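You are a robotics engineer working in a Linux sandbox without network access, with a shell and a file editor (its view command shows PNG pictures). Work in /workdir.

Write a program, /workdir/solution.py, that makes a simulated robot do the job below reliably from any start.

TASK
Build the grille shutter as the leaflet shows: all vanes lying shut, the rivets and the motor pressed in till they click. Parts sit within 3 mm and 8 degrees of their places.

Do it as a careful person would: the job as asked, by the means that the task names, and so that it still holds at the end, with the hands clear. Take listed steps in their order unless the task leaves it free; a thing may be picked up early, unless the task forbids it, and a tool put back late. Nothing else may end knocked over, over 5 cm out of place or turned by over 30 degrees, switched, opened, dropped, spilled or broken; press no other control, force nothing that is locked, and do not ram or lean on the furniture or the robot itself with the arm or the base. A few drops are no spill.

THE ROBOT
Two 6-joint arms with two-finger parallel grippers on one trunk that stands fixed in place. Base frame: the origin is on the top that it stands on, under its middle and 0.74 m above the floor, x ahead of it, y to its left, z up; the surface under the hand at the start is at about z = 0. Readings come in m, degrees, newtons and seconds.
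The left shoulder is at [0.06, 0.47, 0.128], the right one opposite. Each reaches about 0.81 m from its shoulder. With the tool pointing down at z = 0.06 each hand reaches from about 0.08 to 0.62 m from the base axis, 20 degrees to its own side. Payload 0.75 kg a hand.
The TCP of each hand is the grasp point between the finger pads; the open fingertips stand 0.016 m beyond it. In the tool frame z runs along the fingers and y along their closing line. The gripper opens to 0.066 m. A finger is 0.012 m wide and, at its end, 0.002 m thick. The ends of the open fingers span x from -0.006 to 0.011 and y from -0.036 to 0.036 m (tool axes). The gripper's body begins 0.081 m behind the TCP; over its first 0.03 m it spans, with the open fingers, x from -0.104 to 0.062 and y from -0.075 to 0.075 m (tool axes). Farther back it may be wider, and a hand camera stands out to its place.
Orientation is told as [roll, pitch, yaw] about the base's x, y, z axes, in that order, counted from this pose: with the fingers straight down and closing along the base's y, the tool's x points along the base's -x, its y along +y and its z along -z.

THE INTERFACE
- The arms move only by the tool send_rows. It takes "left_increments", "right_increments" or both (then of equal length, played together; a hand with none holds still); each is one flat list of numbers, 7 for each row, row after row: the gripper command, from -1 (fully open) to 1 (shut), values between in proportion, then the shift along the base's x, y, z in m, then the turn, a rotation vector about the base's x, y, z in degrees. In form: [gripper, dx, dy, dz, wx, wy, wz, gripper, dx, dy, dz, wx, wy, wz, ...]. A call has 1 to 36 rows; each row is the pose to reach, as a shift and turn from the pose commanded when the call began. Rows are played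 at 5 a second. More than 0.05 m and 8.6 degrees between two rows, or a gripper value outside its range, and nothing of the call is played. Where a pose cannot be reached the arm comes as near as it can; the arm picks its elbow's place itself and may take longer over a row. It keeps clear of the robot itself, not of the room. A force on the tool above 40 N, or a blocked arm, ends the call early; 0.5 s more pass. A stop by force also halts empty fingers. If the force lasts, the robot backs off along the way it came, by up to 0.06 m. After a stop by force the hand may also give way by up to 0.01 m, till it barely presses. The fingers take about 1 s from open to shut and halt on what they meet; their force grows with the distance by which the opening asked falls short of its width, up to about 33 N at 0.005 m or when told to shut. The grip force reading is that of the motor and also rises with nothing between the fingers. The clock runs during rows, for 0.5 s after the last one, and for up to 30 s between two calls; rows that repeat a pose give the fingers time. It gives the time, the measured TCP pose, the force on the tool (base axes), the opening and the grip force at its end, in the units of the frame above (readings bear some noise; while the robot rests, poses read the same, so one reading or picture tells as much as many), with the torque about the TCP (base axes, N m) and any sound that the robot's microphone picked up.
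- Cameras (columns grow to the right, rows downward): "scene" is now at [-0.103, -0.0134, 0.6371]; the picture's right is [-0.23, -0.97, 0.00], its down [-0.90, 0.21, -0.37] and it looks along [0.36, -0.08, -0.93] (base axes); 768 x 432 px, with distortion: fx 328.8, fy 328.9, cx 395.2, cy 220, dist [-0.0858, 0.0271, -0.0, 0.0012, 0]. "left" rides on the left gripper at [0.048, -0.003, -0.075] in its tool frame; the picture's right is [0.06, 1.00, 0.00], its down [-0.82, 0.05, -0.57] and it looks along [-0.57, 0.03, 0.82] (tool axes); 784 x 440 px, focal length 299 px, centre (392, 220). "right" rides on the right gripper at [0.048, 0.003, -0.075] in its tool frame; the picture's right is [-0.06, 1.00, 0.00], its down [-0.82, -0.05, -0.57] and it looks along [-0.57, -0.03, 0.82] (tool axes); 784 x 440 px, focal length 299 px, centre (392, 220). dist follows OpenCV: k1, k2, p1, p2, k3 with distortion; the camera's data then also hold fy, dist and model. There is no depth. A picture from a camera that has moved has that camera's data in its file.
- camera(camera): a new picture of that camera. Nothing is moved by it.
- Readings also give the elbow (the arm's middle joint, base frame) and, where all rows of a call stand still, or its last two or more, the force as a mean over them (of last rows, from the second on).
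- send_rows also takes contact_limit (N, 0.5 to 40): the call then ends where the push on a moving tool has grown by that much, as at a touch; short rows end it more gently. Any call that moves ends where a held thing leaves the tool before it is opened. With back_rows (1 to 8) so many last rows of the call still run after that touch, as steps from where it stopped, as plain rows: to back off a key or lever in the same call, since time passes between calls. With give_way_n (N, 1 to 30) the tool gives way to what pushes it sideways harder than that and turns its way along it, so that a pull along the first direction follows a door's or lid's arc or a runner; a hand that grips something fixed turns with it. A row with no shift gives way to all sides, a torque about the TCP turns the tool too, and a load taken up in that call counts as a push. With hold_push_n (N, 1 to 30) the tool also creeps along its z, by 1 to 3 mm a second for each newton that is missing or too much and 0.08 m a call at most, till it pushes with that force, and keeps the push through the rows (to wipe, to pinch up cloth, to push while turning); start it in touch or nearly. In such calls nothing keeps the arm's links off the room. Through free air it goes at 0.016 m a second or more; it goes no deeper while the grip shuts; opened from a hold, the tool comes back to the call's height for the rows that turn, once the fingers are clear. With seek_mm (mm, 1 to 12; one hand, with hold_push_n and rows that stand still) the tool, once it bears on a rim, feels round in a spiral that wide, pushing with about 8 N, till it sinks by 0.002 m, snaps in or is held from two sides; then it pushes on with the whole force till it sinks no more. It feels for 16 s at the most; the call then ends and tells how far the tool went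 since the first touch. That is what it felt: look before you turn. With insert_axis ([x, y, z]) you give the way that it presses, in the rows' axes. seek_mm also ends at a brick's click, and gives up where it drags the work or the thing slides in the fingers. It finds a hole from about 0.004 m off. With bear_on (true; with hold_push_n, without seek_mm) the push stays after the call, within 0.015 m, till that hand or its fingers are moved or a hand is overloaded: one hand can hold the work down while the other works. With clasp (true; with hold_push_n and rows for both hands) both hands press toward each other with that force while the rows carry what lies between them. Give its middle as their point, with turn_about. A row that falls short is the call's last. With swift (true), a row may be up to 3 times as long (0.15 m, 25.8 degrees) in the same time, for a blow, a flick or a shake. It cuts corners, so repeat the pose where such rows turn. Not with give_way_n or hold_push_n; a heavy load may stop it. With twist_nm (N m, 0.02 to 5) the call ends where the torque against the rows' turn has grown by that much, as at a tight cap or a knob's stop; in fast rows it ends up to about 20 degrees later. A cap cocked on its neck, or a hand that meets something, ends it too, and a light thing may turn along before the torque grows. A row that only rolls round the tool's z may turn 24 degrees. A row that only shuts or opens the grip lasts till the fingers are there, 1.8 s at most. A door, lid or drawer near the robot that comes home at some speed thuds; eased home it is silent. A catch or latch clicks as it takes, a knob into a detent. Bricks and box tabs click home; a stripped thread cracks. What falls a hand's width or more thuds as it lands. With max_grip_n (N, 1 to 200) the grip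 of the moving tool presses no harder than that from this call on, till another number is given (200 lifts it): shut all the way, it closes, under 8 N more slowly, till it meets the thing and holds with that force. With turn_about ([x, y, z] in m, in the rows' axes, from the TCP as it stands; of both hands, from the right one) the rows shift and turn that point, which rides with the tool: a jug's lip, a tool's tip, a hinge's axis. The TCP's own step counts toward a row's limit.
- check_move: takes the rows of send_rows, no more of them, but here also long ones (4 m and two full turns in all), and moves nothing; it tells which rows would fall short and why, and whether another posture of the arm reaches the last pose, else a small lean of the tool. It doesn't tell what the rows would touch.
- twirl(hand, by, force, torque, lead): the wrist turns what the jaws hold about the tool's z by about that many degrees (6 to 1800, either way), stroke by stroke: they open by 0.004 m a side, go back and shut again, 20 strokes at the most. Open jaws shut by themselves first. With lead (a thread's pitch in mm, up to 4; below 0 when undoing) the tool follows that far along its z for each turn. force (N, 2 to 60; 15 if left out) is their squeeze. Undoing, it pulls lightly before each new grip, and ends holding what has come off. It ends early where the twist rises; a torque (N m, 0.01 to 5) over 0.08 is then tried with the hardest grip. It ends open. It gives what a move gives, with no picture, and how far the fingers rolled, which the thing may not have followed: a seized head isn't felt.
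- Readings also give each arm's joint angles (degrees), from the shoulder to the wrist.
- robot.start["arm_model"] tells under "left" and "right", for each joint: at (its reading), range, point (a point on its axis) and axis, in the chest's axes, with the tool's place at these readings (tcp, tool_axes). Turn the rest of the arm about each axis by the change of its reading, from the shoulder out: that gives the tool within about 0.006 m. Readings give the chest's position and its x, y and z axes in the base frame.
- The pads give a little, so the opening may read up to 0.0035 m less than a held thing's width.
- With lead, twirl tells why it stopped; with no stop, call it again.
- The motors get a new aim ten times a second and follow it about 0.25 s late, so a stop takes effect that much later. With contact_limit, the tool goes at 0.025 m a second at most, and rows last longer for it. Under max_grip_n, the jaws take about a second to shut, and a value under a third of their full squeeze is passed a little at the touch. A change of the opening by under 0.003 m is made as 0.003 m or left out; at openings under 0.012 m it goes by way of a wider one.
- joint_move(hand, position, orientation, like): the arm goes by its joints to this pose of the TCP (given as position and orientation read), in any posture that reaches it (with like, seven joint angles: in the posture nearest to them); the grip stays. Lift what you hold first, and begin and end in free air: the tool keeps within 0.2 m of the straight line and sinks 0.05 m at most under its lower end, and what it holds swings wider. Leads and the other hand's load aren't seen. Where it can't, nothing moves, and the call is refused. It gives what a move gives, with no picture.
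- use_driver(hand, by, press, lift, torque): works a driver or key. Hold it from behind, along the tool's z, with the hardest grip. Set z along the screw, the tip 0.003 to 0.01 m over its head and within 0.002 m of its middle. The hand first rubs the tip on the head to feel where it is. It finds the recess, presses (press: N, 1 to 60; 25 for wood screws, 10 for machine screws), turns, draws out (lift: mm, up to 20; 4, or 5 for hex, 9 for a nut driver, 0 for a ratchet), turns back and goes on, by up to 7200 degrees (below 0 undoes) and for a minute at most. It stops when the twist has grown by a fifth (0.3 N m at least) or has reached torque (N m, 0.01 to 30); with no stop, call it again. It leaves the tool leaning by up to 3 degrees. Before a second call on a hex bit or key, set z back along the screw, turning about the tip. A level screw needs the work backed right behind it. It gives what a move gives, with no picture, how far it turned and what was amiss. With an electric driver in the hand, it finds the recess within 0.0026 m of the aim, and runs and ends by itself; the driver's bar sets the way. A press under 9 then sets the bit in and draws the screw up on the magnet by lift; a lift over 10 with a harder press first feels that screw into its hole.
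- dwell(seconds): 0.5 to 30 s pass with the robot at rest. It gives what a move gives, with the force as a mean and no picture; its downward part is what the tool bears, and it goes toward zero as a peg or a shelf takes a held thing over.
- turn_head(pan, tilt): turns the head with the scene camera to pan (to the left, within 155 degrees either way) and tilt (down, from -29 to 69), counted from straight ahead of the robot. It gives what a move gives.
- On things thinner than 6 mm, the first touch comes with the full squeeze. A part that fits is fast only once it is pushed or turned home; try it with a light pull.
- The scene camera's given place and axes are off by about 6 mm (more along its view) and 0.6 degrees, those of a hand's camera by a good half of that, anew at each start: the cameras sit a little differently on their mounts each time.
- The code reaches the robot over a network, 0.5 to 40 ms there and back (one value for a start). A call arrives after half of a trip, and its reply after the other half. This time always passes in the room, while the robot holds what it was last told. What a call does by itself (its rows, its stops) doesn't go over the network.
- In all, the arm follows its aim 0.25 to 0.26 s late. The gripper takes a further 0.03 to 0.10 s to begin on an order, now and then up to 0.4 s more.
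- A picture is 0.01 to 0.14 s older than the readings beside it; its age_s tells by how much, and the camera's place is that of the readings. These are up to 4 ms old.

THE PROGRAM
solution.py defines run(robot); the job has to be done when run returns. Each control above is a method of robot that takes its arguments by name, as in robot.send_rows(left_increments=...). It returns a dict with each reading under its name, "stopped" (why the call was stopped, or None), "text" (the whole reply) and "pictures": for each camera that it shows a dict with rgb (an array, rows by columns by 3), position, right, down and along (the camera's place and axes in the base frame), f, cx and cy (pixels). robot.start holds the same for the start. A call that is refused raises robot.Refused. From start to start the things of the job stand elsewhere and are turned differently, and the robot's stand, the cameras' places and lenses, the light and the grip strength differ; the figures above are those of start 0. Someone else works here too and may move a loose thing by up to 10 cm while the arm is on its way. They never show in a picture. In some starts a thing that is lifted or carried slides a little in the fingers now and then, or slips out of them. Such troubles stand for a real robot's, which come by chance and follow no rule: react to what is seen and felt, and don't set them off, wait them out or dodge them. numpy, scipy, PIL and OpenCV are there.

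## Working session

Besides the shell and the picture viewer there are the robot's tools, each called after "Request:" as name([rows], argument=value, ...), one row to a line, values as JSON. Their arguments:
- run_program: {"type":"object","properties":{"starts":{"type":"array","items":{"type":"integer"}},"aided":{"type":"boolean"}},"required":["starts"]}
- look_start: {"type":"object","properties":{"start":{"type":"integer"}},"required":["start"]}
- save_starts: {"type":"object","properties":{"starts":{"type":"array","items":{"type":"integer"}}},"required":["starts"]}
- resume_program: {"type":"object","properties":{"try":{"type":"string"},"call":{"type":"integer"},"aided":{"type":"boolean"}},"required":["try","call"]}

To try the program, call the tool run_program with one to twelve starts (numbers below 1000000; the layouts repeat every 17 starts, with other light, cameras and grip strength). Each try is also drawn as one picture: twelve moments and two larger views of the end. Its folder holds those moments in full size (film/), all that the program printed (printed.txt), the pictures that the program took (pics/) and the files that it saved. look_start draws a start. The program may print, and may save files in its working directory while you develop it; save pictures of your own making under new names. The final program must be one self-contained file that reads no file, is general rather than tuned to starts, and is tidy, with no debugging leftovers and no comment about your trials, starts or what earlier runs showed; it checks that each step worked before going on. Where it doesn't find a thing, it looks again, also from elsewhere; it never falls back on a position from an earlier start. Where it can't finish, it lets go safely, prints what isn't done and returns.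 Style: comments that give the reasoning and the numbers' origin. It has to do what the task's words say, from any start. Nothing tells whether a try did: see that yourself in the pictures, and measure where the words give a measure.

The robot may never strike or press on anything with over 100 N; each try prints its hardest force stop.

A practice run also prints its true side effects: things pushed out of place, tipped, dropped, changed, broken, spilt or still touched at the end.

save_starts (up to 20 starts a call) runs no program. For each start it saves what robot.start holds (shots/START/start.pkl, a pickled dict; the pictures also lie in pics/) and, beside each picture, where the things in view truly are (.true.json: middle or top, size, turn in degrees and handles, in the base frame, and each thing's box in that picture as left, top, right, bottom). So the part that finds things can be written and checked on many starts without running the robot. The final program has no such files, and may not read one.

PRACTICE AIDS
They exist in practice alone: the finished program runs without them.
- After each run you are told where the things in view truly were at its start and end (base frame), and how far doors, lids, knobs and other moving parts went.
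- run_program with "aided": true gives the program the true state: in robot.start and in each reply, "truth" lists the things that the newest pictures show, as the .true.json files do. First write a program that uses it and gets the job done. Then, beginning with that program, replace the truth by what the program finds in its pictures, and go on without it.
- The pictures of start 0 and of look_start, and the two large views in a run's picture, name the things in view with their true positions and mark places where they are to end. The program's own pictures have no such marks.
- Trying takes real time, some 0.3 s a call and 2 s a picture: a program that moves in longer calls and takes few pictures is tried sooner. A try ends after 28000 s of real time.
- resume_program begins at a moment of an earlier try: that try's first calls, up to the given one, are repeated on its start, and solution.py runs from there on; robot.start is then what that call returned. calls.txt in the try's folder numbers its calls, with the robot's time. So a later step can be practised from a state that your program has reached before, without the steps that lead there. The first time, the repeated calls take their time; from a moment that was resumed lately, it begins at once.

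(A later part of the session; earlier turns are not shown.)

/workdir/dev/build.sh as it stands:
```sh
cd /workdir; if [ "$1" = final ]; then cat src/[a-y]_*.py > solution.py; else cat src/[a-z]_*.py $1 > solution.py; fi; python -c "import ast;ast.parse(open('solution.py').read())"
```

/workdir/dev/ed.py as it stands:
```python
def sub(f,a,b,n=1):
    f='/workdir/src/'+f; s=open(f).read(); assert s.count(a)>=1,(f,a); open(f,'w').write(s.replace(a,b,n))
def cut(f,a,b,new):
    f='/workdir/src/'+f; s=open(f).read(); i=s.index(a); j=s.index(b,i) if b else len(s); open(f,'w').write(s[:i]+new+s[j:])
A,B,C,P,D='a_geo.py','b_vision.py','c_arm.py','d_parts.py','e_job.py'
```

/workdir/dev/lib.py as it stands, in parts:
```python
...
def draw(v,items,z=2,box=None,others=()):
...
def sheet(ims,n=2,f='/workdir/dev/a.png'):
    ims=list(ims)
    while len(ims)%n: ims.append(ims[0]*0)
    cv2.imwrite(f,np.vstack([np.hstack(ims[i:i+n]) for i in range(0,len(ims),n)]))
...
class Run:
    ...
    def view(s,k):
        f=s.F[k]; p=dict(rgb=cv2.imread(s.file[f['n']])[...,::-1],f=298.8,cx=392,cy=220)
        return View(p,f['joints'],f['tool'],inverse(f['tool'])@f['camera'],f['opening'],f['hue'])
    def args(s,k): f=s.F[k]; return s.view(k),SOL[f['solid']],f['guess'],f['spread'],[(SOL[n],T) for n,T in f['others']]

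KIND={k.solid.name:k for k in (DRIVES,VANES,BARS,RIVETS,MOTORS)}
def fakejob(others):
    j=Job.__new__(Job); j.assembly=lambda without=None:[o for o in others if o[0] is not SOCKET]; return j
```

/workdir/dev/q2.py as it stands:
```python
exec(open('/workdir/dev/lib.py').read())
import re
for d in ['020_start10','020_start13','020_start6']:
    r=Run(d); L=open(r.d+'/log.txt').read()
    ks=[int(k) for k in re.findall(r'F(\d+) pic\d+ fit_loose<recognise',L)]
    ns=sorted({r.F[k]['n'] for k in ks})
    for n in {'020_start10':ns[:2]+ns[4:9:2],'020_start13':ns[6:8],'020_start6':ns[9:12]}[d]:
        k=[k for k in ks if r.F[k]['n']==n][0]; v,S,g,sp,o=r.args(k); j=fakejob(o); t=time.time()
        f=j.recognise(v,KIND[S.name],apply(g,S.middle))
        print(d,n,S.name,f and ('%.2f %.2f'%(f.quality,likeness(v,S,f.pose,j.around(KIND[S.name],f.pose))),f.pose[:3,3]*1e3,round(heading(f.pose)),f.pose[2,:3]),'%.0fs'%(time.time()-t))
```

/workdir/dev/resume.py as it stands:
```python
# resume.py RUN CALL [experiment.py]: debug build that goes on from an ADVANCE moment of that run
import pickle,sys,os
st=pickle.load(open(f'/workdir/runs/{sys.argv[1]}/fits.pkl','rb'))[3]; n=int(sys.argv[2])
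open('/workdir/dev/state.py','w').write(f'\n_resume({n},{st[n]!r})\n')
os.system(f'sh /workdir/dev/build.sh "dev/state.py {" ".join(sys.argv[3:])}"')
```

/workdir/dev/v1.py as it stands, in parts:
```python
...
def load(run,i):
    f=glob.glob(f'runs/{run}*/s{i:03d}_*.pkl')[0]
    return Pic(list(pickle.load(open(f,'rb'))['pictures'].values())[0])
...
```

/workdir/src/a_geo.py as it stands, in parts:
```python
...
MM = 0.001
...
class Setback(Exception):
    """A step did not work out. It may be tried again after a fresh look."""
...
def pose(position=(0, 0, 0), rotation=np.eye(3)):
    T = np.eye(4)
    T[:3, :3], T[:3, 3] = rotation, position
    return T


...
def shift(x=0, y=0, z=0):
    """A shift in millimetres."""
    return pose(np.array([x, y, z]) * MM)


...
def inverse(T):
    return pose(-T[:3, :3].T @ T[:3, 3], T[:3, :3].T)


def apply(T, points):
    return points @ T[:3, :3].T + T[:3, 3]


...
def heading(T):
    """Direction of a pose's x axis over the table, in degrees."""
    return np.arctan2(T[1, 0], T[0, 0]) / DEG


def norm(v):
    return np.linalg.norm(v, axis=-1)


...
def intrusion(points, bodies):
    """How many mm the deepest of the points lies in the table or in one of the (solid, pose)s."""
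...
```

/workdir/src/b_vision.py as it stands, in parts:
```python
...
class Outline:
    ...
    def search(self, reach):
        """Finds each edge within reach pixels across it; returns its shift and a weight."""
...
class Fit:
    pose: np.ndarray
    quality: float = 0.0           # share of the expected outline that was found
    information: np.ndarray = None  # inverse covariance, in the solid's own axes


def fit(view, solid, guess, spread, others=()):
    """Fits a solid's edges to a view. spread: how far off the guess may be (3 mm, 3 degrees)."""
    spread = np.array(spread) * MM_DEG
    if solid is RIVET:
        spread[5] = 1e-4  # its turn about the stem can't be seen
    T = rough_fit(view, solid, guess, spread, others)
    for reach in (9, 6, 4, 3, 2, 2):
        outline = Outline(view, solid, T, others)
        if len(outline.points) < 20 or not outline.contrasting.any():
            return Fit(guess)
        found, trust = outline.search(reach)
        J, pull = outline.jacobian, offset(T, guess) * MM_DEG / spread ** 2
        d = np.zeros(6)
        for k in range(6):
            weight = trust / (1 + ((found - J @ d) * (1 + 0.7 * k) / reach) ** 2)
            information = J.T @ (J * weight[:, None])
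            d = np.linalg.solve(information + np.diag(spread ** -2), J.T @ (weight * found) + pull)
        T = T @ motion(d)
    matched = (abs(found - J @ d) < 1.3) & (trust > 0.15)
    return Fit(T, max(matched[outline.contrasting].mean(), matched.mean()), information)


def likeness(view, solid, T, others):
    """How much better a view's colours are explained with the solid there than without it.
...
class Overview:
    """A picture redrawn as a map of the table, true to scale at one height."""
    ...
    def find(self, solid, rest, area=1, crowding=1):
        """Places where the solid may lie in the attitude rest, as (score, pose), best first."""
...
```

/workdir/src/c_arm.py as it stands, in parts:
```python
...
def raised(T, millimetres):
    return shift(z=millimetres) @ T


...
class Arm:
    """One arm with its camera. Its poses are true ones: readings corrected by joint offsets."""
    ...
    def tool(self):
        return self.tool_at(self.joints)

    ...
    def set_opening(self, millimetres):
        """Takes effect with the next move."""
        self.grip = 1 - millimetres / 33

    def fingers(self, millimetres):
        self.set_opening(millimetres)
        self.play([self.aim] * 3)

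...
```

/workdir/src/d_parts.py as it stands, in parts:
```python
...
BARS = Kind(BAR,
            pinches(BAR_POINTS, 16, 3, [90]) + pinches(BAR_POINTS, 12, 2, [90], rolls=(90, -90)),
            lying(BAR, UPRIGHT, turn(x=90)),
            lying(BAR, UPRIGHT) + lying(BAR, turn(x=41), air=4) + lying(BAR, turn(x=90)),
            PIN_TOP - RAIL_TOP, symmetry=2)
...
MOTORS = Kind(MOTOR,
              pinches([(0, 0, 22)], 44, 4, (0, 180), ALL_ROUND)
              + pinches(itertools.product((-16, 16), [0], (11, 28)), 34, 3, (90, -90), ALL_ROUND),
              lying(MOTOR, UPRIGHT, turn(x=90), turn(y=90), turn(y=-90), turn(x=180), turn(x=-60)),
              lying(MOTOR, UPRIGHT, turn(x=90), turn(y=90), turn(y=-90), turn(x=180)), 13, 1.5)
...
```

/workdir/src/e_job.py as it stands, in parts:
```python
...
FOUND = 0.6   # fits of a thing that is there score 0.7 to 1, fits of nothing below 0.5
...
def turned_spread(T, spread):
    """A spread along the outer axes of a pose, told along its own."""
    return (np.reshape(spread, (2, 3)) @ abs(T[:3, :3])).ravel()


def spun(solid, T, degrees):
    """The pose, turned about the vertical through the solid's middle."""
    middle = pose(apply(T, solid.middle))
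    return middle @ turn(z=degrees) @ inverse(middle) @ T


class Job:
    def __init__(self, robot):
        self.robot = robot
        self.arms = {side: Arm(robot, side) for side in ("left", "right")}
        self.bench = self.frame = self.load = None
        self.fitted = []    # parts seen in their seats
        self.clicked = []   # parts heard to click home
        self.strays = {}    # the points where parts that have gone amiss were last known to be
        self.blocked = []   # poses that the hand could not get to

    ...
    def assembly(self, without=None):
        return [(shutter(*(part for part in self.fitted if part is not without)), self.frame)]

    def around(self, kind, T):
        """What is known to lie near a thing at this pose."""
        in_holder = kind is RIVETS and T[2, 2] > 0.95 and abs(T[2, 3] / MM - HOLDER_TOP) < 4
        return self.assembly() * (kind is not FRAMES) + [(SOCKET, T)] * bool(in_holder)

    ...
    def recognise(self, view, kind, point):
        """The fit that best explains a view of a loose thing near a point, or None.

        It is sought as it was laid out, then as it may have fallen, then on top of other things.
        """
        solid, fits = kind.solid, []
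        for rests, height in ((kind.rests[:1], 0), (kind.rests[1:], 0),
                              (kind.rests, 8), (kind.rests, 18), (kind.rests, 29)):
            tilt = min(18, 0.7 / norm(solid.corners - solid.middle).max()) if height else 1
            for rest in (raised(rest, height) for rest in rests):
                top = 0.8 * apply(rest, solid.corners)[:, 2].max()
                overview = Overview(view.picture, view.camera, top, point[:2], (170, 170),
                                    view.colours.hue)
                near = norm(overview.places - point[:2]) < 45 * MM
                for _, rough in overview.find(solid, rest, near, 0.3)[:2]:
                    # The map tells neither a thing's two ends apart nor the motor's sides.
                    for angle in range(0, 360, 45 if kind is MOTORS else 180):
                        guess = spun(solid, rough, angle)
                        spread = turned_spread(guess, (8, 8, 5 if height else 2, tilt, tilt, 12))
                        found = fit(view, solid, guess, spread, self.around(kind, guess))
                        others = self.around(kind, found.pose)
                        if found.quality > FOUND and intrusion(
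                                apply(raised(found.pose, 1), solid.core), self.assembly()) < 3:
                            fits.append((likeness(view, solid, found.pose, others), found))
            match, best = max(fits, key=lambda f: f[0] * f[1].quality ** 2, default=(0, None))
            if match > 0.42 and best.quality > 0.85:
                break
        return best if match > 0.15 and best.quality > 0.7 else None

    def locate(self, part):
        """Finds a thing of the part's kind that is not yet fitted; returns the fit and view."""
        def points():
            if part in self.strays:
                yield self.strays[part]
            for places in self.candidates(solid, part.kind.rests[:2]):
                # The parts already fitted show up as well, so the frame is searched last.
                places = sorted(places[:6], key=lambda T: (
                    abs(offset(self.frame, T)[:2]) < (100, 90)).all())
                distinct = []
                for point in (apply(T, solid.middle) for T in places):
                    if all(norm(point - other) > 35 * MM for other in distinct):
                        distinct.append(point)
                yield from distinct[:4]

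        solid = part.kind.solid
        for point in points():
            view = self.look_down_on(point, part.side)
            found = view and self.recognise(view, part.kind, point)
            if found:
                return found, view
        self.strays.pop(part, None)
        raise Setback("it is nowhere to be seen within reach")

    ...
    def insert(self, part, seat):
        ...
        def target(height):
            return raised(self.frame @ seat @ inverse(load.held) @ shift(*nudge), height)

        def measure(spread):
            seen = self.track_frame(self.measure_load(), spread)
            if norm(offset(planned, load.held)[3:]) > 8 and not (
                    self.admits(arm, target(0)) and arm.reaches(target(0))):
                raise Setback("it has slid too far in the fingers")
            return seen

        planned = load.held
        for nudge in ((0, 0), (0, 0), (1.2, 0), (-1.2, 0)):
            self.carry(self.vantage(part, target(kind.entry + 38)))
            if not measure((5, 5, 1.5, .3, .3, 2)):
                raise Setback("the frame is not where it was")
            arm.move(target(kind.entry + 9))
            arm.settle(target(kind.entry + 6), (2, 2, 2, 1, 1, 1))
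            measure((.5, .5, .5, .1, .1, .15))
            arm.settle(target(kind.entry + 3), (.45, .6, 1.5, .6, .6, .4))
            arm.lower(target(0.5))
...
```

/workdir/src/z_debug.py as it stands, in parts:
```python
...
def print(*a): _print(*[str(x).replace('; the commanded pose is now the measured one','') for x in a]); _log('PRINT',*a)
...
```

```bash
cd /workdir; python - <<'E'
import re
for l in open('runs/022_start13/log.txt'):
    if l.startswith('TRIAL'): print('\n'+l.strip())
    elif l.startswith('STEP'):
        w=re.search(r'\[(.*?)\]',l).group(1).split(); F=re.findall(r'\[(.*?)\]',l)[1].split(','); print('(%s %s %s F%.0f)'%(*w[:3],float(F[2])),end=' ')
    elif l.startswith('END'): print(l.strip(),end='')
    elif 'ADVANCE' in l: print(l.strip())
E
```

```text
ADVANCE 74 the drive vane
ADVANCE 107 grey vane 1
ADVANCE 143 grey vane 2
ADVANCE 180 grey vane 3
ADVANCE 214 the far keeper bar

TRIAL (0, 0) [-0.4  0.2 12.  -0.2  0.4 -0.1]
(1. -2.4 10.9 F-0) (0.4 0. 10. F-1) (-0.5 0.5 8.5 F2) (0.1 0.5 7.3 F2) (0.1 -0.3 5.9 F1) (-0.4 -0.3 5.8 F-2) (-0.2 -0.7 5.7 F0) (0. 0.2 3.2 F1) (-0.1 0.2 3.5 F-1) (-0.6 0. 1.8 F2) END [-0.7 -0.   1.7 -0.2  0.2 -0.1]
TRIAL (1, 0) [ 0.8  0.5 12.7  0.1 -0.5 -0. ]
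(2.6 -0.4 9.7 F-2) (0.7 0.5 10.3 F-2) (1. -1. 10.4 F0) (0.9 0.9 7.5 F1) (0.9 0.4 5.3 F0) (0.9 0.3 7.6 F-2) (-0.3 -1. 7.6 F9) END [-0.4 -1.   7.4 -0.2  0.4  0.1]
TRIAL (-1, 0) [-1.2 -0.  12.4 -0.1  0.   0. ]
(-1.4 -0.6 10.8 F2) (-1.3 -0.1 9.2 F2) (0.2 -0.3 6.6 F-1) (-0.7 -0.1 7.4 F-2) (-1.7 -0.2 7.9 F-2) (-1.8 0.3 7.5 F2) (-0.9 0.3 5.1 F3) (-1.1 -0.3 4.1 F2) (0.6 -0.5 1.5 F1) (-0.6 -0.2 1.5 F1) END [-0.7 -0.1  1.4 -0.1 -0.1 -0.2]
TRIAL (0, 1) [-0.2  1.5 12.5 -0.1  0.1 -0.1]
(1.2 0.9 9.1 F0) (1.8 0.1 8.9 F-1) (-1.1 0.6 8.9 F-2) (-1.5 1.6 9.1 F-1) (0.1 1. 6.7 F1) (-0.1 0.8 7.2 F1) (-0.3 0.5 4.3 F2) (-0.1 0.4 3.9 F1) (1.3 0.9 3. F1) (0. 1. 1.6 F1) END [-0.1  1.   1.5  0.1 -0.1 -0.2]
TRIAL (0, -1) [-0.4 -1.6 12.7  0.1  0.2  0.2]
(0. -1.2 11.1 F2) (0.5 -0.2 10. F2) (-0.2 -1.3 9. F2) (-0.4 -1.3 8.7 F5) (-0.6 -1.3 8.5 F9) (-0.7 -1.3 8.5 F11) END [-0.7 -1.3  8.4 -0.  -0.  -0.1]
TRIAL (1.7, 0) [ 1.2 -0.5 10.9  0.1  0.2 -0. ]
(0.4 -0.5 12.4 F1) (2.2 1.1 9.3 F1) (1.6 0.2 9.4 F0) (1.5 -0.6 7.8 F2) (3. -0.6 7.5 F1) (0.9 0.9 6.6 F2) (1.2 0.1 4.7 F1) (3.9 0. 1. F1) (2.9 0.3 1.1 F-4) (1.1 -0.6 1.9 F-2) END [ 1.  -0.6  1.8 -0.1  0.2  0.2]
TRIAL (-1.7, 0) [-2.2 -0.  12.8  0.  -0.4  0. ]
(-2.4 -0.2 10.9 F-1) (-1.4 -0.3 9.3 F-2) (-1.8 -1.2 11.2 F-1) END [-1.9 -1.2 11.1 -0.1  0.2 -0.1]
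TRIAL (0, 1.7) [-0.3  1.5 12.8 -0.1  0.1  0.1]
(0.4 1.7 11.1 F2) (-0.1 1.4 8.6 F-0) (0.1 1.7 8.1 F-2) (0.3 1.6 8.6 F-1) (-0.5 1.3 8. F2) (-0. 0.3 6.2 F0) (0.2 0.4 4.1 F1) (0.1 1.6 3. F1) (0.1 1.6 3. F1) (0.1 3.5 2.8 F3) END [-0.   3.5  2.7  0.5  0.1 -0.3]
TRIAL (0, -1.7) [ 0.8 -2.3 12.5 -0.4 -0.5  0.1]
(0.9 -1.3 9.3 F-0) (-0.2 -2.7 10.1 F-1) (-1.1 -2.5 10.2 F0) (0.1 -1.9 8.7 F6) (0.4 -1.6 8.1 F2) (0.2 -1.6 8.1 F8) END [ 0.1 -1.6  7.9  0.1  0.1 -0.2]
TRIAL (2.4, 0.5) [ 2.8 -0.1 13.2  0.1 -0.   0.1]
(2.6 -0.3 10.8 F1) (1.7 0.8 10.3 F-1) (2.2 0.7 9. F0) (1.5 0.6 7.5 F1) (4.1 1. 6.1 F1) (3. 0.8 5. F1) (1.7 0.3 4.7 F0) (2.7 0.2 2.5 F-0) (2.9 0.9 2.4 F-2) (2. 1.1 2.8 F-0) END [ 1.9  1.1  2.6  0.   0.2 -0.1]
TRIAL (-2.4, 0.5) [-2.5  0.4 12.1  0.1 -0.   0.1]
(-2.1 0. 10. F1) (-2.5 1.1 9.6 F-2) (-2.8 1.5 9.4 F-1) (-2.9 0.8 9.2 F0) (-3.2 0.1 8.9 F9) (-3.5 -0.2 9. F6) END [-3.6 -0.2  8.7 -0.1 -0.   0.3]
TRIAL (0, 2.4) [ 0.4  2.  12.7  0.1 -0.5 -0.2]
(0. 2.1 9.9 F-2) (0.1 2.2 9.9 F-1) (-0.3 2.9 9.3 F1) (-0.4 3. 9. F5) (-0.4 3. 8.9 F10) (-0.4 3. 8.9 F10) END [-0.5  3.   8.8  0.2 -0.1 -0. ]
```

```bash
cd /workdir
cat > dev/q7.py <<'E'
exec(open('/workdir/dev/lib.py').read())
# q7.py RUN k : all hypotheses of recognise
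r=Run(sys.argv[1]); k=int(sys.argv[2]); v,S,g,sp,o=r.args(k); j=fakejob(o); kind=KIND[S.name]
_f=fit; H=[]
def fit(v,S,g,sp,o=()):
    f=_f(v,S,g,sp,o); H.append((g,f,likeness(v,S,f.pose,o))); return f
best=j.recognise(v,kind,g[:3,3])
for i,(g,f,l) in enumerate(H):
    if f.quality>.5: print(i,(g[:3,3]*1e3).round(),round(heading(g)),g[2,:3].round(1),'->',(f.pose[:3,3]*1e3).round(1),round(heading(f.pose)),f.pose[2,:3].round(2),'q%.2f l%.2f'%(f.quality,l),'*'*(f is best))
sheet([draw(v,[(S,H[int(i)][1].pose)],1,None,o) for i in sys.argv[3].split(',')],2)
E
python dev/q7.py 021_start11 119 0,1;  python dev/q7.py 021_start11 44 0,1 | head -12; python dev/q7.py 021_start11 119 0 >/dev/null; python - <<'E'
import cv2
a=cv2.imread('/workdir/dev/a.png'); cv2.imwrite('/workdir/dev/a.png',cv2.resize(a[80:210,230:520],None,fx=5,fy=5,interpolation=cv2.INTER_CUBIC))
E
```

```text
0 [320. -80.   0.] -105 [0. 0. 1.] -> [319.9 -79.   -0.1] -106 [-0.    0.02  1.  ] q0.82 l0.65 
1 [320. -80.   0.] 75 [0. 0. 1.] -> [319.9 -79.   -0.1] 74 [ 0.   -0.02  1.  ] q0.82 l0.65 
2 [362. -64.   0.] -142 [0. 0. 1.] -> [332.3 -37.7  -0.8] -107 [0.02 0.01 1.  ] q0.68 l0.43 
4 [326. -80.   8.] -105 [0. 1. 0.] -> [328.2 -82.1   3.2] -106 [-0.01  1.   -0.07] q0.64 l0.62 
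5 [314. -76.   8.] 75 [0. 1. 0.] -> [316.6 -78.5   2.8] 74 [0.01 1.   0.07] q0.64 l0.62 
6 [ 304. -120.    8.] -112 [0. 1. 0.] -> [322.7 -99.    4.6] -106 [-0.    1.   -0.08] q0.58 l0.58 
7 [ 292. -116.    8.] 68 [0. 1. 0.] -> [310.8 -96.4   4.2] 74 [-0.    1.    0.08] q0.58 l0.56 
8 [318. -80.   8.] -105 [0. 0. 1.] -> [320.1 -79.1  -0.2] -106 [-0.    0.03  1.  ] q0.82 l0.66 
9 [318. -80.   8.] 75 [0. 0. 1.] -> [319.8 -79.   -0.2] 74 [ 0.01 -0.01  1.  ] q0.79 l0.65 
12 [322. -82.  16.] -105 [0. 1. 0.] -> [324.9 -76.4  16.2] -106 [-0.01  0.98 -0.17] q0.90 l0.62 *
13 [310. -78.  16.] 75 [0. 1. 0.] -> [306.4 -60.9  38. ] 73 [-0.02  0.98  0.2 ] q0.74 l0.65 
15 [358. -59.  16.] 38 [0. 1. 0.] -> [327.5 -46.1   4.4] 58 [-0.52  0.76  0.39] q0.64 l0.40 
0 [ 30. 136.   0.] -105 [0. 0. 1.] -> [ 30.3 133.9   0.5] -104 [0.01 0.   1.  ] q0.85 l0.66 
1 [ 22. 108.   0.] 75 [0. 0. 1.] -> [ 24.2 108.5   0.1] 76 [-0.01 -0.01  1.  ] q0.59 l0.54 
8 [ 29. 131.  19.] -105 [-0.4  0.  -0.9] -> [ 29.9 124.8   5.9] -102 [-0.43 -0.04 -0.9 ] q0.61 l0.59 
9 [ 23. 113.  19.] 75 [-0.4  0.  -0.9] -> [ 23.9 106.2   5.3] 74 [-0.41  0.11 -0.91] q0.68 l0.58 
12 [ 30. 136.   8.] -105 [0. 0. 1.] -> [ 31.3 132.4  -3.5] -104 [0.06 0.03 1.  ] q0.90 l0.65 
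13 [ 22. 108.   8.] 75 [0. 0. 1.] -> [ 23.4 103.5   2. ] 76 [-0.29 -0.06  0.95] q0.74 l0.60 
18 [  3. 115.  14.] -82 [1. 0. 0.] -> [  9.3 126.2  23.1] -104 [0.97 0.   0.22] q0.57 l0.53 
20 [ 29. 133.  27.] -105 [-0.4  0.  -0.9] -> [ 30.8 133.3  10.1] -104 [-0.14  0.05 -0.99] q0.68 l0.62 
21 [ 23. 115.  27.] 75 [-0.4  0.  -0.9] -> [ 23.6 107.6  11.3] 75 [-0.48  0.04 -0.87] q0.78 l0.56 
24 [ 30. 136.  18.] -105 [0. 0. 1.] -> [ 31.9 132.4  -3.2] -104 [0.05 0.02 1.  ] q0.95 l0.65 *
25 [ 22. 108.  18.] 75 [0. 0. 1.] -> [ 14.5 105.5  17.3] 77 [0.02 0.07 1.  ] q0.74 l0.31 
29 [ 23. 125.  24.] -98 [1. 0. 0.] -> [ 26.1 121.7  18.3] -123 [0.96 0.1  0.28] q0.61 l0.55 
```

View /workdir/dev/a.png

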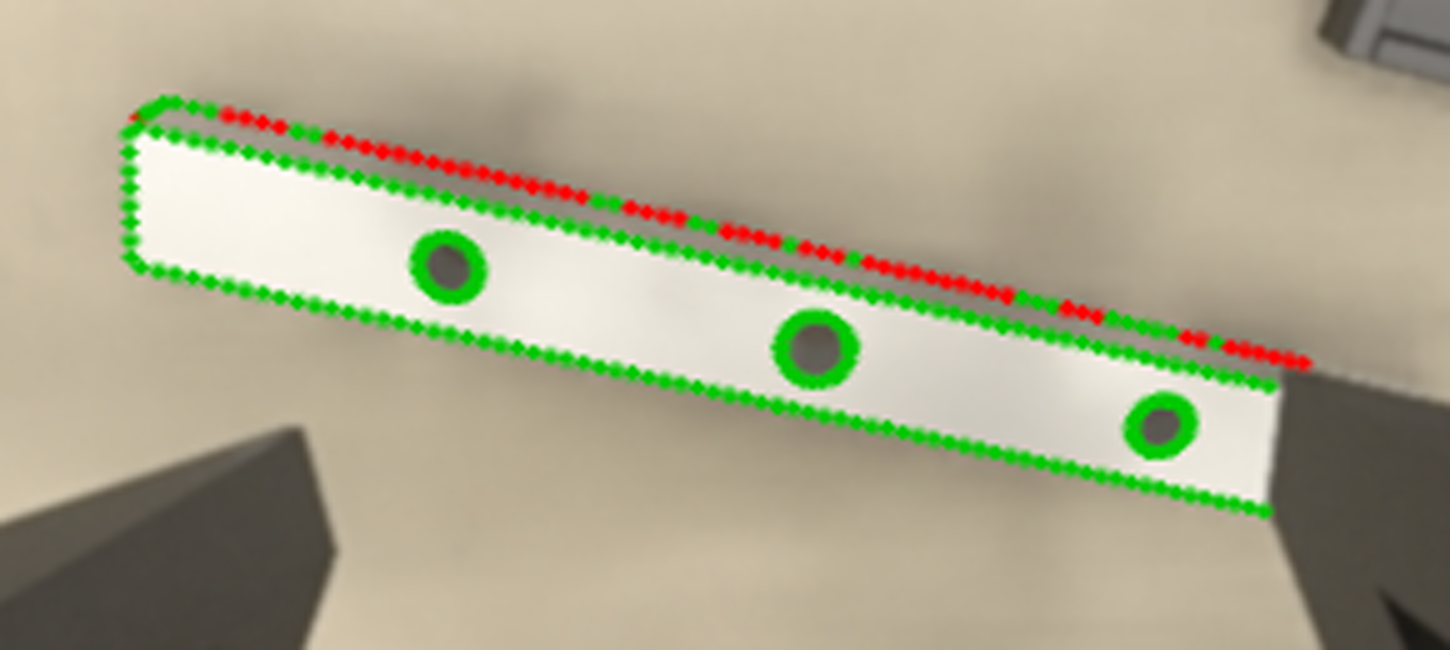

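```bash
cd /workdir; python - <<'E'
exec(open('dev/ed.py').read())
sub(B,'''    quality: float = 0.0           # share of the expected outline that was found
''','''    quality: float = 0.0            # share of the expected outline that was found
    support: float = 0.0            # how many of its points were found, less half of the others
''')
sub(B,'''    return Fit(T, max(matched[outline.contrasting].mean(), matched.mean()), information)''',
'''    return Fit(T, max(matched[outline.contrasting].mean(), matched.mean()),
               (1.5 * matched - 0.5).sum(), information)''')
cut(D,'''        solid, fits = kind.solid, []
        for rests, height in''','''    def locate(''','''        solid, best, best_score, match = kind.solid, None, 0, 0
        for rests, height, odds in ((kind.rests[:1], 0, 1), (kind.rests[1:], 0, 0.9),
                                    *((kind.rests, height, 0.75) for height in (8, 18, 29))):
            tilt = min(18, 0.7 / norm(solid.corners - solid.middle).max()) if height else 1
            for guess in guesses(view, kind, [raised(rest, height) for rest in rests], point):
                spread = turned_spread(guess, (8, 8, 5 if height else 2, tilt, tilt, 12))
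                found = fit(view, solid, guess, spread, self.around(kind, guess))
                core = apply(raised(found.pose, 1), solid.core)
                if found.quality > FOUND and intrusion(core, self.assembly()) < 3:
                    like = likeness(view, solid, found.pose, self.around(kind, found.pose))
                    if like > 0.15 and like * found.support * odds > best_score:
                        best, best_score, match = found, like * found.support * odds, like
            if match > 0.42 and best.quality > 0.8:
                break
        return best if best and best.quality > 0.7 else None

''')
sub(D,'''class Job:
''','''def guesses(view, kind, rests, point):
    """Rough poses that a thing near a point may have in a view."""
    for rest in rests:
        top = 0.8 * apply(rest, kind.solid.corners)[:, 2].max()
        overview = Overview(view.picture, view.camera, top, point[:2], (170, 170), view.colours.hue)
        near = norm(overview.places - point[:2]) < 45 * MM
        for _, rough in overview.find(kind.solid, rest, near, 0.3)[:2]:
            # The map tells neither a thing's two ends apart nor the motor's sides.
            for angle in range(0, 360, 45 if kind is MOTORS else 180):
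                yield spun(kind.solid, rough, angle)


class Job:
''')
sub(D,'''            return raised(self.frame @ seat @ inverse(load.held) @ shift(*nudge), height)''','''            return raised(self.frame @ shift(*nudge) @ seat @ inverse(load.held), height)''')
sub(D,'''        planned = load.held
        for nudge in ((0, 0), (0, 0), (1.2, 0), (-1.2, 0)):''','''        if kind is BARS:
            # The pins take a bar that is 2.2 mm too far out, but 0.7 mm inward it meets the ribs.
            seat = shift(y=0.8 * np.sign(seat[1, 3])) @ seat
        planned = load.held
        for nudge in ((0, 0), (0, 0), (0.8, 0), (-0.8, 0), (0, 0.8), (0, -0.8)):''')
E
python dev/q2.py; python dev/q7.py 021_start11 119 0 | grep '\*';python dev/q7.py 021_start11 44 0 | grep '\*'
```

```text
020_start10 105 drive vane ('0.99 0.66', array([309.09, 191.58,  -1.68]), -95, array([ 0.01, -0.01,  1.  ])) 1s
020_start10 144 vane ('1.00 0.72', array([ 54.89, 179.48,   0.85]), -97, array([ 0.01, -0.01,  1.  ])) 1s
020_start10 257 keeper bar ('1.00 0.64', array([  99.8 , -231.02,   -0.62]), 66, array([ 0., -0.,  1.])) 1s
020_start10 322 rivet ('1.00 1.47', array([ 199.27, -224.74,   24.25]), -172, array([-0.  , -0.01,  1.  ])) 1s
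020_start10 428 motor ('0.91 1.22', array([ 297.05, -301.15,   -0.39]), -81, array([0., 0., 1.])) 2s
020_start13 349 keeper bar ('1.00 0.52', array([ -21.9 , -303.5 ,    8.75]), 86, array([-0.,  1.,  0.])) 1s
020_start13 356 keeper bar ('1.00 0.53', array([  -9.86, -304.42,    8.61]), -94, array([0., 1., 0.])) 1s
020_start6 531 vane ('0.88 0.47', array([ 134.44, -105.57,    8.42]), -119, array([0.04, 0.01, 1.  ])) 1s
020_start6 539 vane None 7s
020_start6 560 vane None 7s
1 [320. -80.   0.] 75 [0. 0. 1.] -> [319.9 -79.   -0.1] 74 [ 0.   -0.02  1.  ] q0.82 l0.65 *
0 [ 30. 136.   0.] -105 [0. 0. 1.] -> [ 30.3 133.9   0.5] -104 [0.01 0.   1.  ] q0.85 l0.66 *
```

```bash
cd /workdir; cat > dev/x3.py <<'E'

# test hook: open the fingers in the middle of some carries
_DROP=[None]; _DONE=set(); _RNG=[]; _PD={'drive vane':.4,'vane':.3,'keeper bar':.5,'rivet':.6,'motor':.8}
_si=Job.set_in
def _si2(s,part,arm,*a):
    if not _RNG: _RNG.append(np.random.default_rng(int(abs(s.frame[0,3])*1e9)%100000+_SEED))
    r=_RNG[0]
    if part not in _DONE:
        _DONE.add(part)
        if r.random()<_PD[part.kind.solid.name]: _DROP[0]=int(r.integers(3,21))
    try: return _si(s,part,arm,*a)
    finally: _DROP[0]=None
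Job.set_in=_si2
_pl=Arm.play
def _play3(s,aims):
    if _DROP[0] is not None and s.grip==1 and not np.array_equal(aims[-1],s.aim):
        k=_DROP[0]
        if k<len(aims):
            _DROP[0]=None; _pl(s,aims[:k+1]); s.set_opening(s.opening*1e3+5); _pl(s,(aims[k+1:k+3] or aims[-1:])); s.fingers(0); raise Setback('TEST DROP at %s'%(s.tool[:3,3]*1e3).round())
        _DROP[0]-=len(aims)
    _pl(s,aims)
Arm.play=_play3
_SEED=0
E
sh dev/build.sh dev/x3.py
```

```text
(no output)
```

Request:
run_program(starts=[0,2,4,6,14,16], aided=true)

```text
start 0: the program ran to its end; ended at 740 s after 623 calls; force stops 0; side effects: none; picture: runs/023_start0/film.png
truly, at the start (base frame, m): shutter frame middle [0.198, -0.048, 0.015], turned -98.0 degrees; drive vane middle [0.232, 0.151, 0.009], turned -62.0 degrees; shutter vane middle [0.253, 0.254, 0.009], turned -95.0 degrees; shutter vane middle [0.057, 0.142, 0.009], turned -77.0 degrees; shutter vane middle [0.06, 0.241, 0.009], turned -112.0 degrees; keeper bar middle [0.057, -0.314, 0.006], turned -84.0 degrees; keeper bar middle [-0.001, -0.259, 0.006], turned -102.0 degrees; push rivet middle [0.227, -0.286, 0.022], turned -112.0 degrees; push rivet middle [0.211, -0.327, 0.022], turned -112.0 degrees; shutter motor middle [0.32, -0.275, 0.018], turned -75.0 degrees; leaflet middle [0.472, 0.051, 0.133], turned -93.0 degrees; rivet holder middle [0.219, -0.306, 0.013], turned -112.0 degrees; parts bin middle [0.49, 0.45, 0.063], turned -93.0 degrees
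truly, at the end (base frame, m): shutter frame middle [0.197, -0.048, 0.015], turned -99.0 degrees; drive vane middle [0.195, 0.017, 0.02], turned -99.0 degrees; shutter vane middle [0.167, -0.112, 0.02], turned -99.0 degrees; shutter vane middle [0.181, -0.025, 0.02], turned -99.0 degrees; shutter vane middle [0.175, -0.068, 0.02], turned -99.0 degrees; keeper bar middle [0.119, -0.022, 0.026], turned -99.0 degrees; keeper bar middle [0.241, -0.041, 0.026], turned -98.0 degrees; push rivet middle [0.118, -0.023, 0.028], turned -62.0 degrees; push rivet middle [0.241, -0.041, 0.028], turned -91.0 degrees; shutter motor middle [0.283, 0.019, 0.022], turned -99.0 degrees; rivet holder middle [0.219, -0.306, 0.013], turned -112.0 degrees; parts bin middle [0.49, 0.45, 0.063], turned -93.0 degrees; parts bin middle [0.49, -0.55, 0.063], turned -87.0 degrees; leaflet middle [0.472, 0.051, 0.133], turned -93.0 degrees
Trying the drive vane again: TEST DROP at [196. 154.  74.]
Trying grey vane 1 again: TEST DROP at [155.  62.  83.]
Trying the far keeper bar again: TEST DROP at [208. -38.  86.]
Trying the far rivet again: TEST DROP at [ 204. -326.  102.]
Trying the near rivet again: TEST DROP at [ 188. -134.  109.]
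The shutter is built.
calls 623 cpu 94

start 2: the program ran to its end; ended at 748 s after 611 calls; force stops 0; side effects: none; picture: runs/023_start2/film.png
truly, at the start (base frame, m): shutter frame middle [0.207, -0.071, 0.015], turned -93.0 degrees; drive vane middle [0.287, 0.12, 0.009], turned -115.0 degrees; shutter vane middle [0.294, 0.248, 0.009], turned -102.0 degrees; shutter vane middle [0.015, 0.156, 0.009], turned -80.0 degrees; shutter vane middle [0.027, 0.248, 0.009], turned -77.0 degrees; keeper bar middle [0.004, -0.309, 0.006], turned -56.0 degrees; keeper bar middle [0.136, -0.283, 0.006], turned -79.0 degrees; push rivet middle [0.209, -0.23, 0.022], turned -81.0 degrees; push rivet middle [0.216, -0.273, 0.022], turned -81.0 degrees; shutter motor middle [0.338, -0.273, 0.018], turned -76.0 degrees; leaflet middle [0.495, -0.14, 0.133], turned -89.0 degrees; rivet holder middle [0.213, -0.251, 0.013], turned -81.0 degrees; parts bin middle [0.49, 0.45, 0.063], turned -93.0 degrees
truly, at the end (base frame, m): shutter frame middle [0.209, -0.053, 0.015], turned -102.0 degrees; drive vane middle [0.211, 0.012, 0.02], turned -102.0 degrees; shutter vane middle [0.177, -0.115, 0.02], turned -102.0 degrees; shutter vane middle [0.184, -0.072, 0.02], turned -102.0 degrees; shutter vane middle [0.194, -0.03, 0.02], turned -102.0 degrees; keeper bar middle [0.132, -0.023, 0.026], turned -102.0 degrees; keeper bar middle [0.254, -0.05, 0.026], turned -102.0 degrees; push rivet middle [0.253, -0.05, 0.028], turned -22.0 degrees; push rivet middle [0.132, -0.023, 0.028], turned -62.0 degrees; shutter motor middle [0.299, 0.008, 0.022], turned -102.0 degrees; rivet holder middle [0.212, -0.251, 0.013], turned -80.0 degrees; parts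 bin middle [0.49, 0.45, 0.063], turned -93.0 degrees; leaflet middle [0.495, -0.14, 0.133], turned -89.0 degrees; parts bin middle [0.49, -0.55, 0.063], turned -87.0 degrees
Trying the far keeper bar again: TEST DROP at [ 199. -102.   86.]
Trying the near keeper bar again: TEST DROP at [143. -79.  87.]
Trying the far rivet again: TEST DROP at [225. -39. 110.]
Trying the motor again: TEST DROP at [280. -78.  92.]
The shutter is built.
calls 611 cpu 104

start 4: the program ran to its end; ended at 790 s after 678 calls; force stops 0; side effects: none; picture: runs/023_start4/film.png
truly, at the start (base frame, m): shutter frame middle [0.218, 0.041, 0.015], turned -75.0 degrees; drive vane middle [0.326, 0.259, 0.009], turned -84.0 degrees; shutter vane middle [0.342, 0.348, 0.009], turned -72.0 degrees; shutter vane middle [0.011, 0.126, 0.009], turned -89.0 degrees; shutter vane middle [0.048, 0.242, 0.009], turned -115.0 degrees; keeper bar middle [-0.005, -0.183, 0.006], turned -114.0 degrees; keeper bar middle [0.136, -0.19, 0.006], turned -117.0 degrees; push rivet middle [0.231, -0.152, 0.022], turned -76.0 degrees; push rivet middle [0.242, -0.194, 0.022], turned -76.0 degrees; shutter motor middle [0.311, -0.194, 0.018], turned -97.0 degrees; leaflet middle [0.478, -0.051, 0.133], turned -95.0 degrees; rivet holder middle [0.237, -0.173, 0.013], turned -76.0 degrees; parts bin middle [0.49, -0.45, 0.063], turned -87.0 degrees
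truly, at the end (base frame, m): shutter frame middle [0.195, -0.015, 0.015], turned -87.0 degrees; drive vane middle [0.18, 0.048, 0.02], turned -87.0 degrees; shutter vane middle [0.179, -0.085, 0.02], turned -87.0 degrees; shutter vane middle [0.175, 0.004, 0.02], turned -87.0 degrees; shutter vane middle [0.178, -0.04, 0.02], turned -87.0 degrees; keeper bar middle [0.237, -0.001, 0.026], turned -87.0 degrees; keeper bar middle [0.113, -0.006, 0.026], turned -87.0 degrees; push rivet middle [0.237, 0.0, 0.028], turned -74.0 degrees; push rivet middle [0.114, -0.22, 0.008], turned -87.0 degrees; shutter motor middle [0.311, -0.194, 0.018], turned -97.0 degrees; rivet holder middle [0.236, -0.173, 0.013], turned -75.0 degrees; parts bin middle [0.49, -0.45, 0.063], turned -87.0 degrees; parts bin middle [0.49, 0.55, 0.063], turned -93.0 degrees; leaflet middle [0.478, -0.051, 0.133], turned -95.0 degrees
Trying grey vane 2 again: TEST DROP at [ 97. 147.  82.]
Trying the near keeper bar again: TEST DROP at [160. -57.  87.]
Trying the far rivet again: TEST DROP at [204.   2. 111.]
Trying the near rivet again: TEST DROP at [171.  -6. 112.]
Giving up: the near rivet could not be fitted
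Not done: the near rivet, the motor
calls 678 cpu 95

start 6: the program ran to its end; ended at 516 s after 431 calls; force stops 0; side effects: none; picture: runs/023_start6/film.png
truly, at the start (base frame, m): shutter frame middle [0.178, -0.076, 0.015], turned -101.0 degrees; drive vane middle [0.251, 0.13, 0.009], turned -90.0 degrees; shutter vane middle [0.229, 0.251, 0.009], turned -123.0 degrees; shutter vane middle [0.027, 0.129, 0.009], turned -108.0 degrees; shutter vane middle [0.048, 0.261, 0.009], turned -86.0 degrees; keeper bar middle [0.007, -0.298, 0.006], turned -65.0 degrees; keeper bar middle [0.102, -0.327, 0.006], turned -99.0 degrees; push rivet middle [0.223, -0.262, 0.022], turned -114.0 degrees; push rivet middle [0.206, -0.302, 0.022], turned -114.0 degrees; shutter motor middle [0.331, -0.212, 0.018], turned -78.0 degrees; leaflet middle [0.486, -0.071, 0.133], turned -86.0 degrees; rivet holder middle [0.214, -0.282, 0.013], turned -114.0 degrees; parts bin middle [0.49, -0.55, 0.063], turned -87.0 degrees
truly, at the end (base frame, m): shutter frame middle [0.19, -0.056, 0.015], turned -105.0 degrees; drive vane middle [0.195, 0.009, 0.02], turned -105.0 degrees; shutter vane middle [0.229, 0.251, 0.009], turned -123.0 degrees; shutter vane middle [0.18, 0.179, 0.004], turned 60.0 degrees; shutter vane middle [0.048, 0.261, 0.009], turned -86.0 degrees; keeper bar middle [0.007, -0.298, 0.006], turned -65.0 degrees; keeper bar middle [0.102, -0.327, 0.006], turned -99.0 degrees; push rivet middle [0.223, -0.262, 0.022], turned -114.0 degrees; push rivet middle [0.206, -0.302, 0.022], turned -114.0 degrees; shutter motor middle [0.331, -0.212, 0.018], turned -78.0 degrees; rivet holder middle [0.214, -0.282, 0.013], turned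 -114.0 degrees; parts bin middle [0.49, 0.45, 0.063], turned -93.0 degrees; parts bin middle [0.49, -0.55, 0.063], turned -87.0 degrees; leaflet middle [0.486, -0.071, 0.133], turned -86.0 degrees
Trying the drive vane again: TEST DROP at [206. 104.  84.]
Trying grey vane 1 again: TEST DROP at [170. -10.  82.]
Trying grey vane 1 again: stopped in row 3 (left hand): the held thing left the tool
Trying grey vane 1 again: the vane is not between the fingers
Trying grey vane 1 again: stopped in row 4 (left hand): the held thing left the tool
Trying grey vane 1 again: stopped in row 6 (left hand): the held thing left the tool
Giving up: grey vane 1 could not be fitted
Not done: grey vane 1, grey vane 2, grey vane 3, the far keeper bar, the near keeper bar, the far rivet, the near rivet, the motor
calls 431 cpu 62

start 14: the program ran to its end; ended at 1059 s after 802 calls; force stops 0; side effects: none; picture: runs/023_start14/film.png
truly, at the start (base frame, m): shutter frame middle [0.156, 0.002, 0.015], turned -92.0 degrees; drive vane middle [0.257, 0.197, 0.009], turned -98.0 degrees; shutter vane middle [0.232, 0.281, 0.009], turned -87.0 degrees; shutter vane middle [0.082, 0.167, 0.009], turned -96.0 degrees; shutter vane middle [0.058, 0.282, 0.009], turned -101.0 degrees; keeper bar middle [0.005, -0.21, 0.006], turned -94.0 degrees; keeper bar middle [0.069, -0.312, 0.006], turned -71.0 degrees; push rivet middle [0.199, -0.292, 0.022], turned -72.0 degrees; push rivet middle [0.213, -0.334, 0.022], turned -72.0 degrees; shutter motor middle [0.289, -0.233, 0.018], turned -96.0 degrees; leaflet middle [0.487, -0.112, 0.133], turned -95.0 degrees; rivet holder middle [0.206, -0.313, 0.013], turned -72.0 degrees; parts bin middle [0.49, 0.45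, 0.063], turned -93.0 degrees
truly, at the end (base frame, m): shutter frame middle [0.195, -0.023, 0.015], turned -92.0 degrees; drive vane middle [0.184, 0.042, 0.02], turned -92.0 degrees; shutter vane middle [0.175, -0.046, 0.02], turned -92.0 degrees; shutter vane middle [0.175, -0.002, 0.02], turned -92.0 degrees; shutter vane middle [0.174, -0.09, 0.02], turned -92.0 degrees; keeper bar middle [0.238, -0.011, 0.026], turned -92.0 degrees; keeper bar middle [0.114, -0.007, 0.026], turned -92.0 degrees; push rivet middle [0.238, -0.011, 0.028], turned -35.0 degrees; push rivet middle [0.11, -0.195, 0.008], turned 88.0 degrees; shutter motor middle [0.289, -0.233, 0.018], turned -96.0 degrees; rivet holder middle [0.206, -0.314, 0.013], turned -72.0 degrees; parts bin middle [0.49, 0.45, 0.063], turned -93.0 degrees; parts bin middle [0.49, -0.55, 0.063], turned -87.0 degrees; leaflet middle [0.487, -0.112, 0.133], turned -95.0 degrees
Trying grey vane 3 again: TEST DROP at [150.  64.  82.]
Trying grey vane 3 again: the vane is not between the fingers
Trying grey vane 3 again: the left hand does not get to its place
Trying grey vane 3 again: left hand out of reach, approached as far as the arm can
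Trying the far rivet again: TEST DROP at [213.  -9. 111.]
Trying the near rivet again: the right hand does not get to its place
Trying the near rivet again: the rivet is no longer where it lay
Giving up: the near rivet could not be fitted
Not done: the near rivet, the motor
calls 802 cpu 139

start 16: the program ran to its end; ended at 640 s after 529 calls; force stops 0; side effects: none; picture: runs/023_start16/film.png
truly, at the start (base frame, m): shutter frame middle [0.207, -0.08, 0.015], turned -87.0 degrees; drive vane middle [0.274, 0.11, 0.009], turned -97.0 degrees; shutter vane middle [0.294, 0.251, 0.009], turned -92.0 degrees; shutter vane middle [0.012, 0.117, 0.009], turned -54.0 degrees; shutter vane middle [0.11, 0.274, 0.009], turned -84.0 degrees; keeper bar middle [-0.014, -0.245, 0.006], turned -81.0 degrees; keeper bar middle [0.102, -0.296, 0.006], turned -95.0 degrees; push rivet middle [0.22, -0.299, 0.022], turned -122.0 degrees; push rivet middle [0.197, -0.337, 0.022], turned -122.0 degrees; shutter motor middle [0.298, -0.294, 0.018], turned -100.0 degrees; leaflet middle [0.488, -0.127, 0.133], turned -95.0 degrees; rivet holder middle [0.209, -0.318, 0.013], turned -122.0 degrees; parts bin middle [0.49, -0.55, 0.063], turned -87.0 degrees
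truly, at the end (base frame, m): shutter frame middle [0.197, -0.046, 0.015], turned -96.0 degrees; drive vane middle [0.19, 0.019, 0.02], turned -96.0 degrees; shutter vane middle [0.171, -0.111, 0.02], turned -96.0 degrees; shutter vane middle [0.179, -0.024, 0.02], turned -96.0 degrees; shutter vane middle [0.176, -0.067, 0.02], turned -96.0 degrees; keeper bar middle [0.24, -0.037, 0.026], turned -96.0 degrees; keeper bar middle [0.117, -0.025, 0.026], turned -96.0 degrees; push rivet middle [0.117, -0.025, 0.028], turned -72.0 degrees; push rivet middle [0.24, -0.037, 0.028], turned -88.0 degrees; shutter motor middle [0.279, 0.026, 0.022], turned -96.0 degrees; rivet holder middle [0.208, -0.319, 0.013], turned -121.0 degrees; parts bin middle [0.49, 0.45, 0.063], turned -93.0 degrees; leaflet middle [0.488, -0.127, 0.133], turned -95.0 degrees; parts bin middle [0.49, -0.55, 0.063], turned -87.0 degrees
Trying grey vane 3 again: TEST DROP at [261. 218.  82.]
Trying the far rivet again: TEST DROP at [ 216. -301.  102.]
The shutter is built.
calls 529 cpu 89
```

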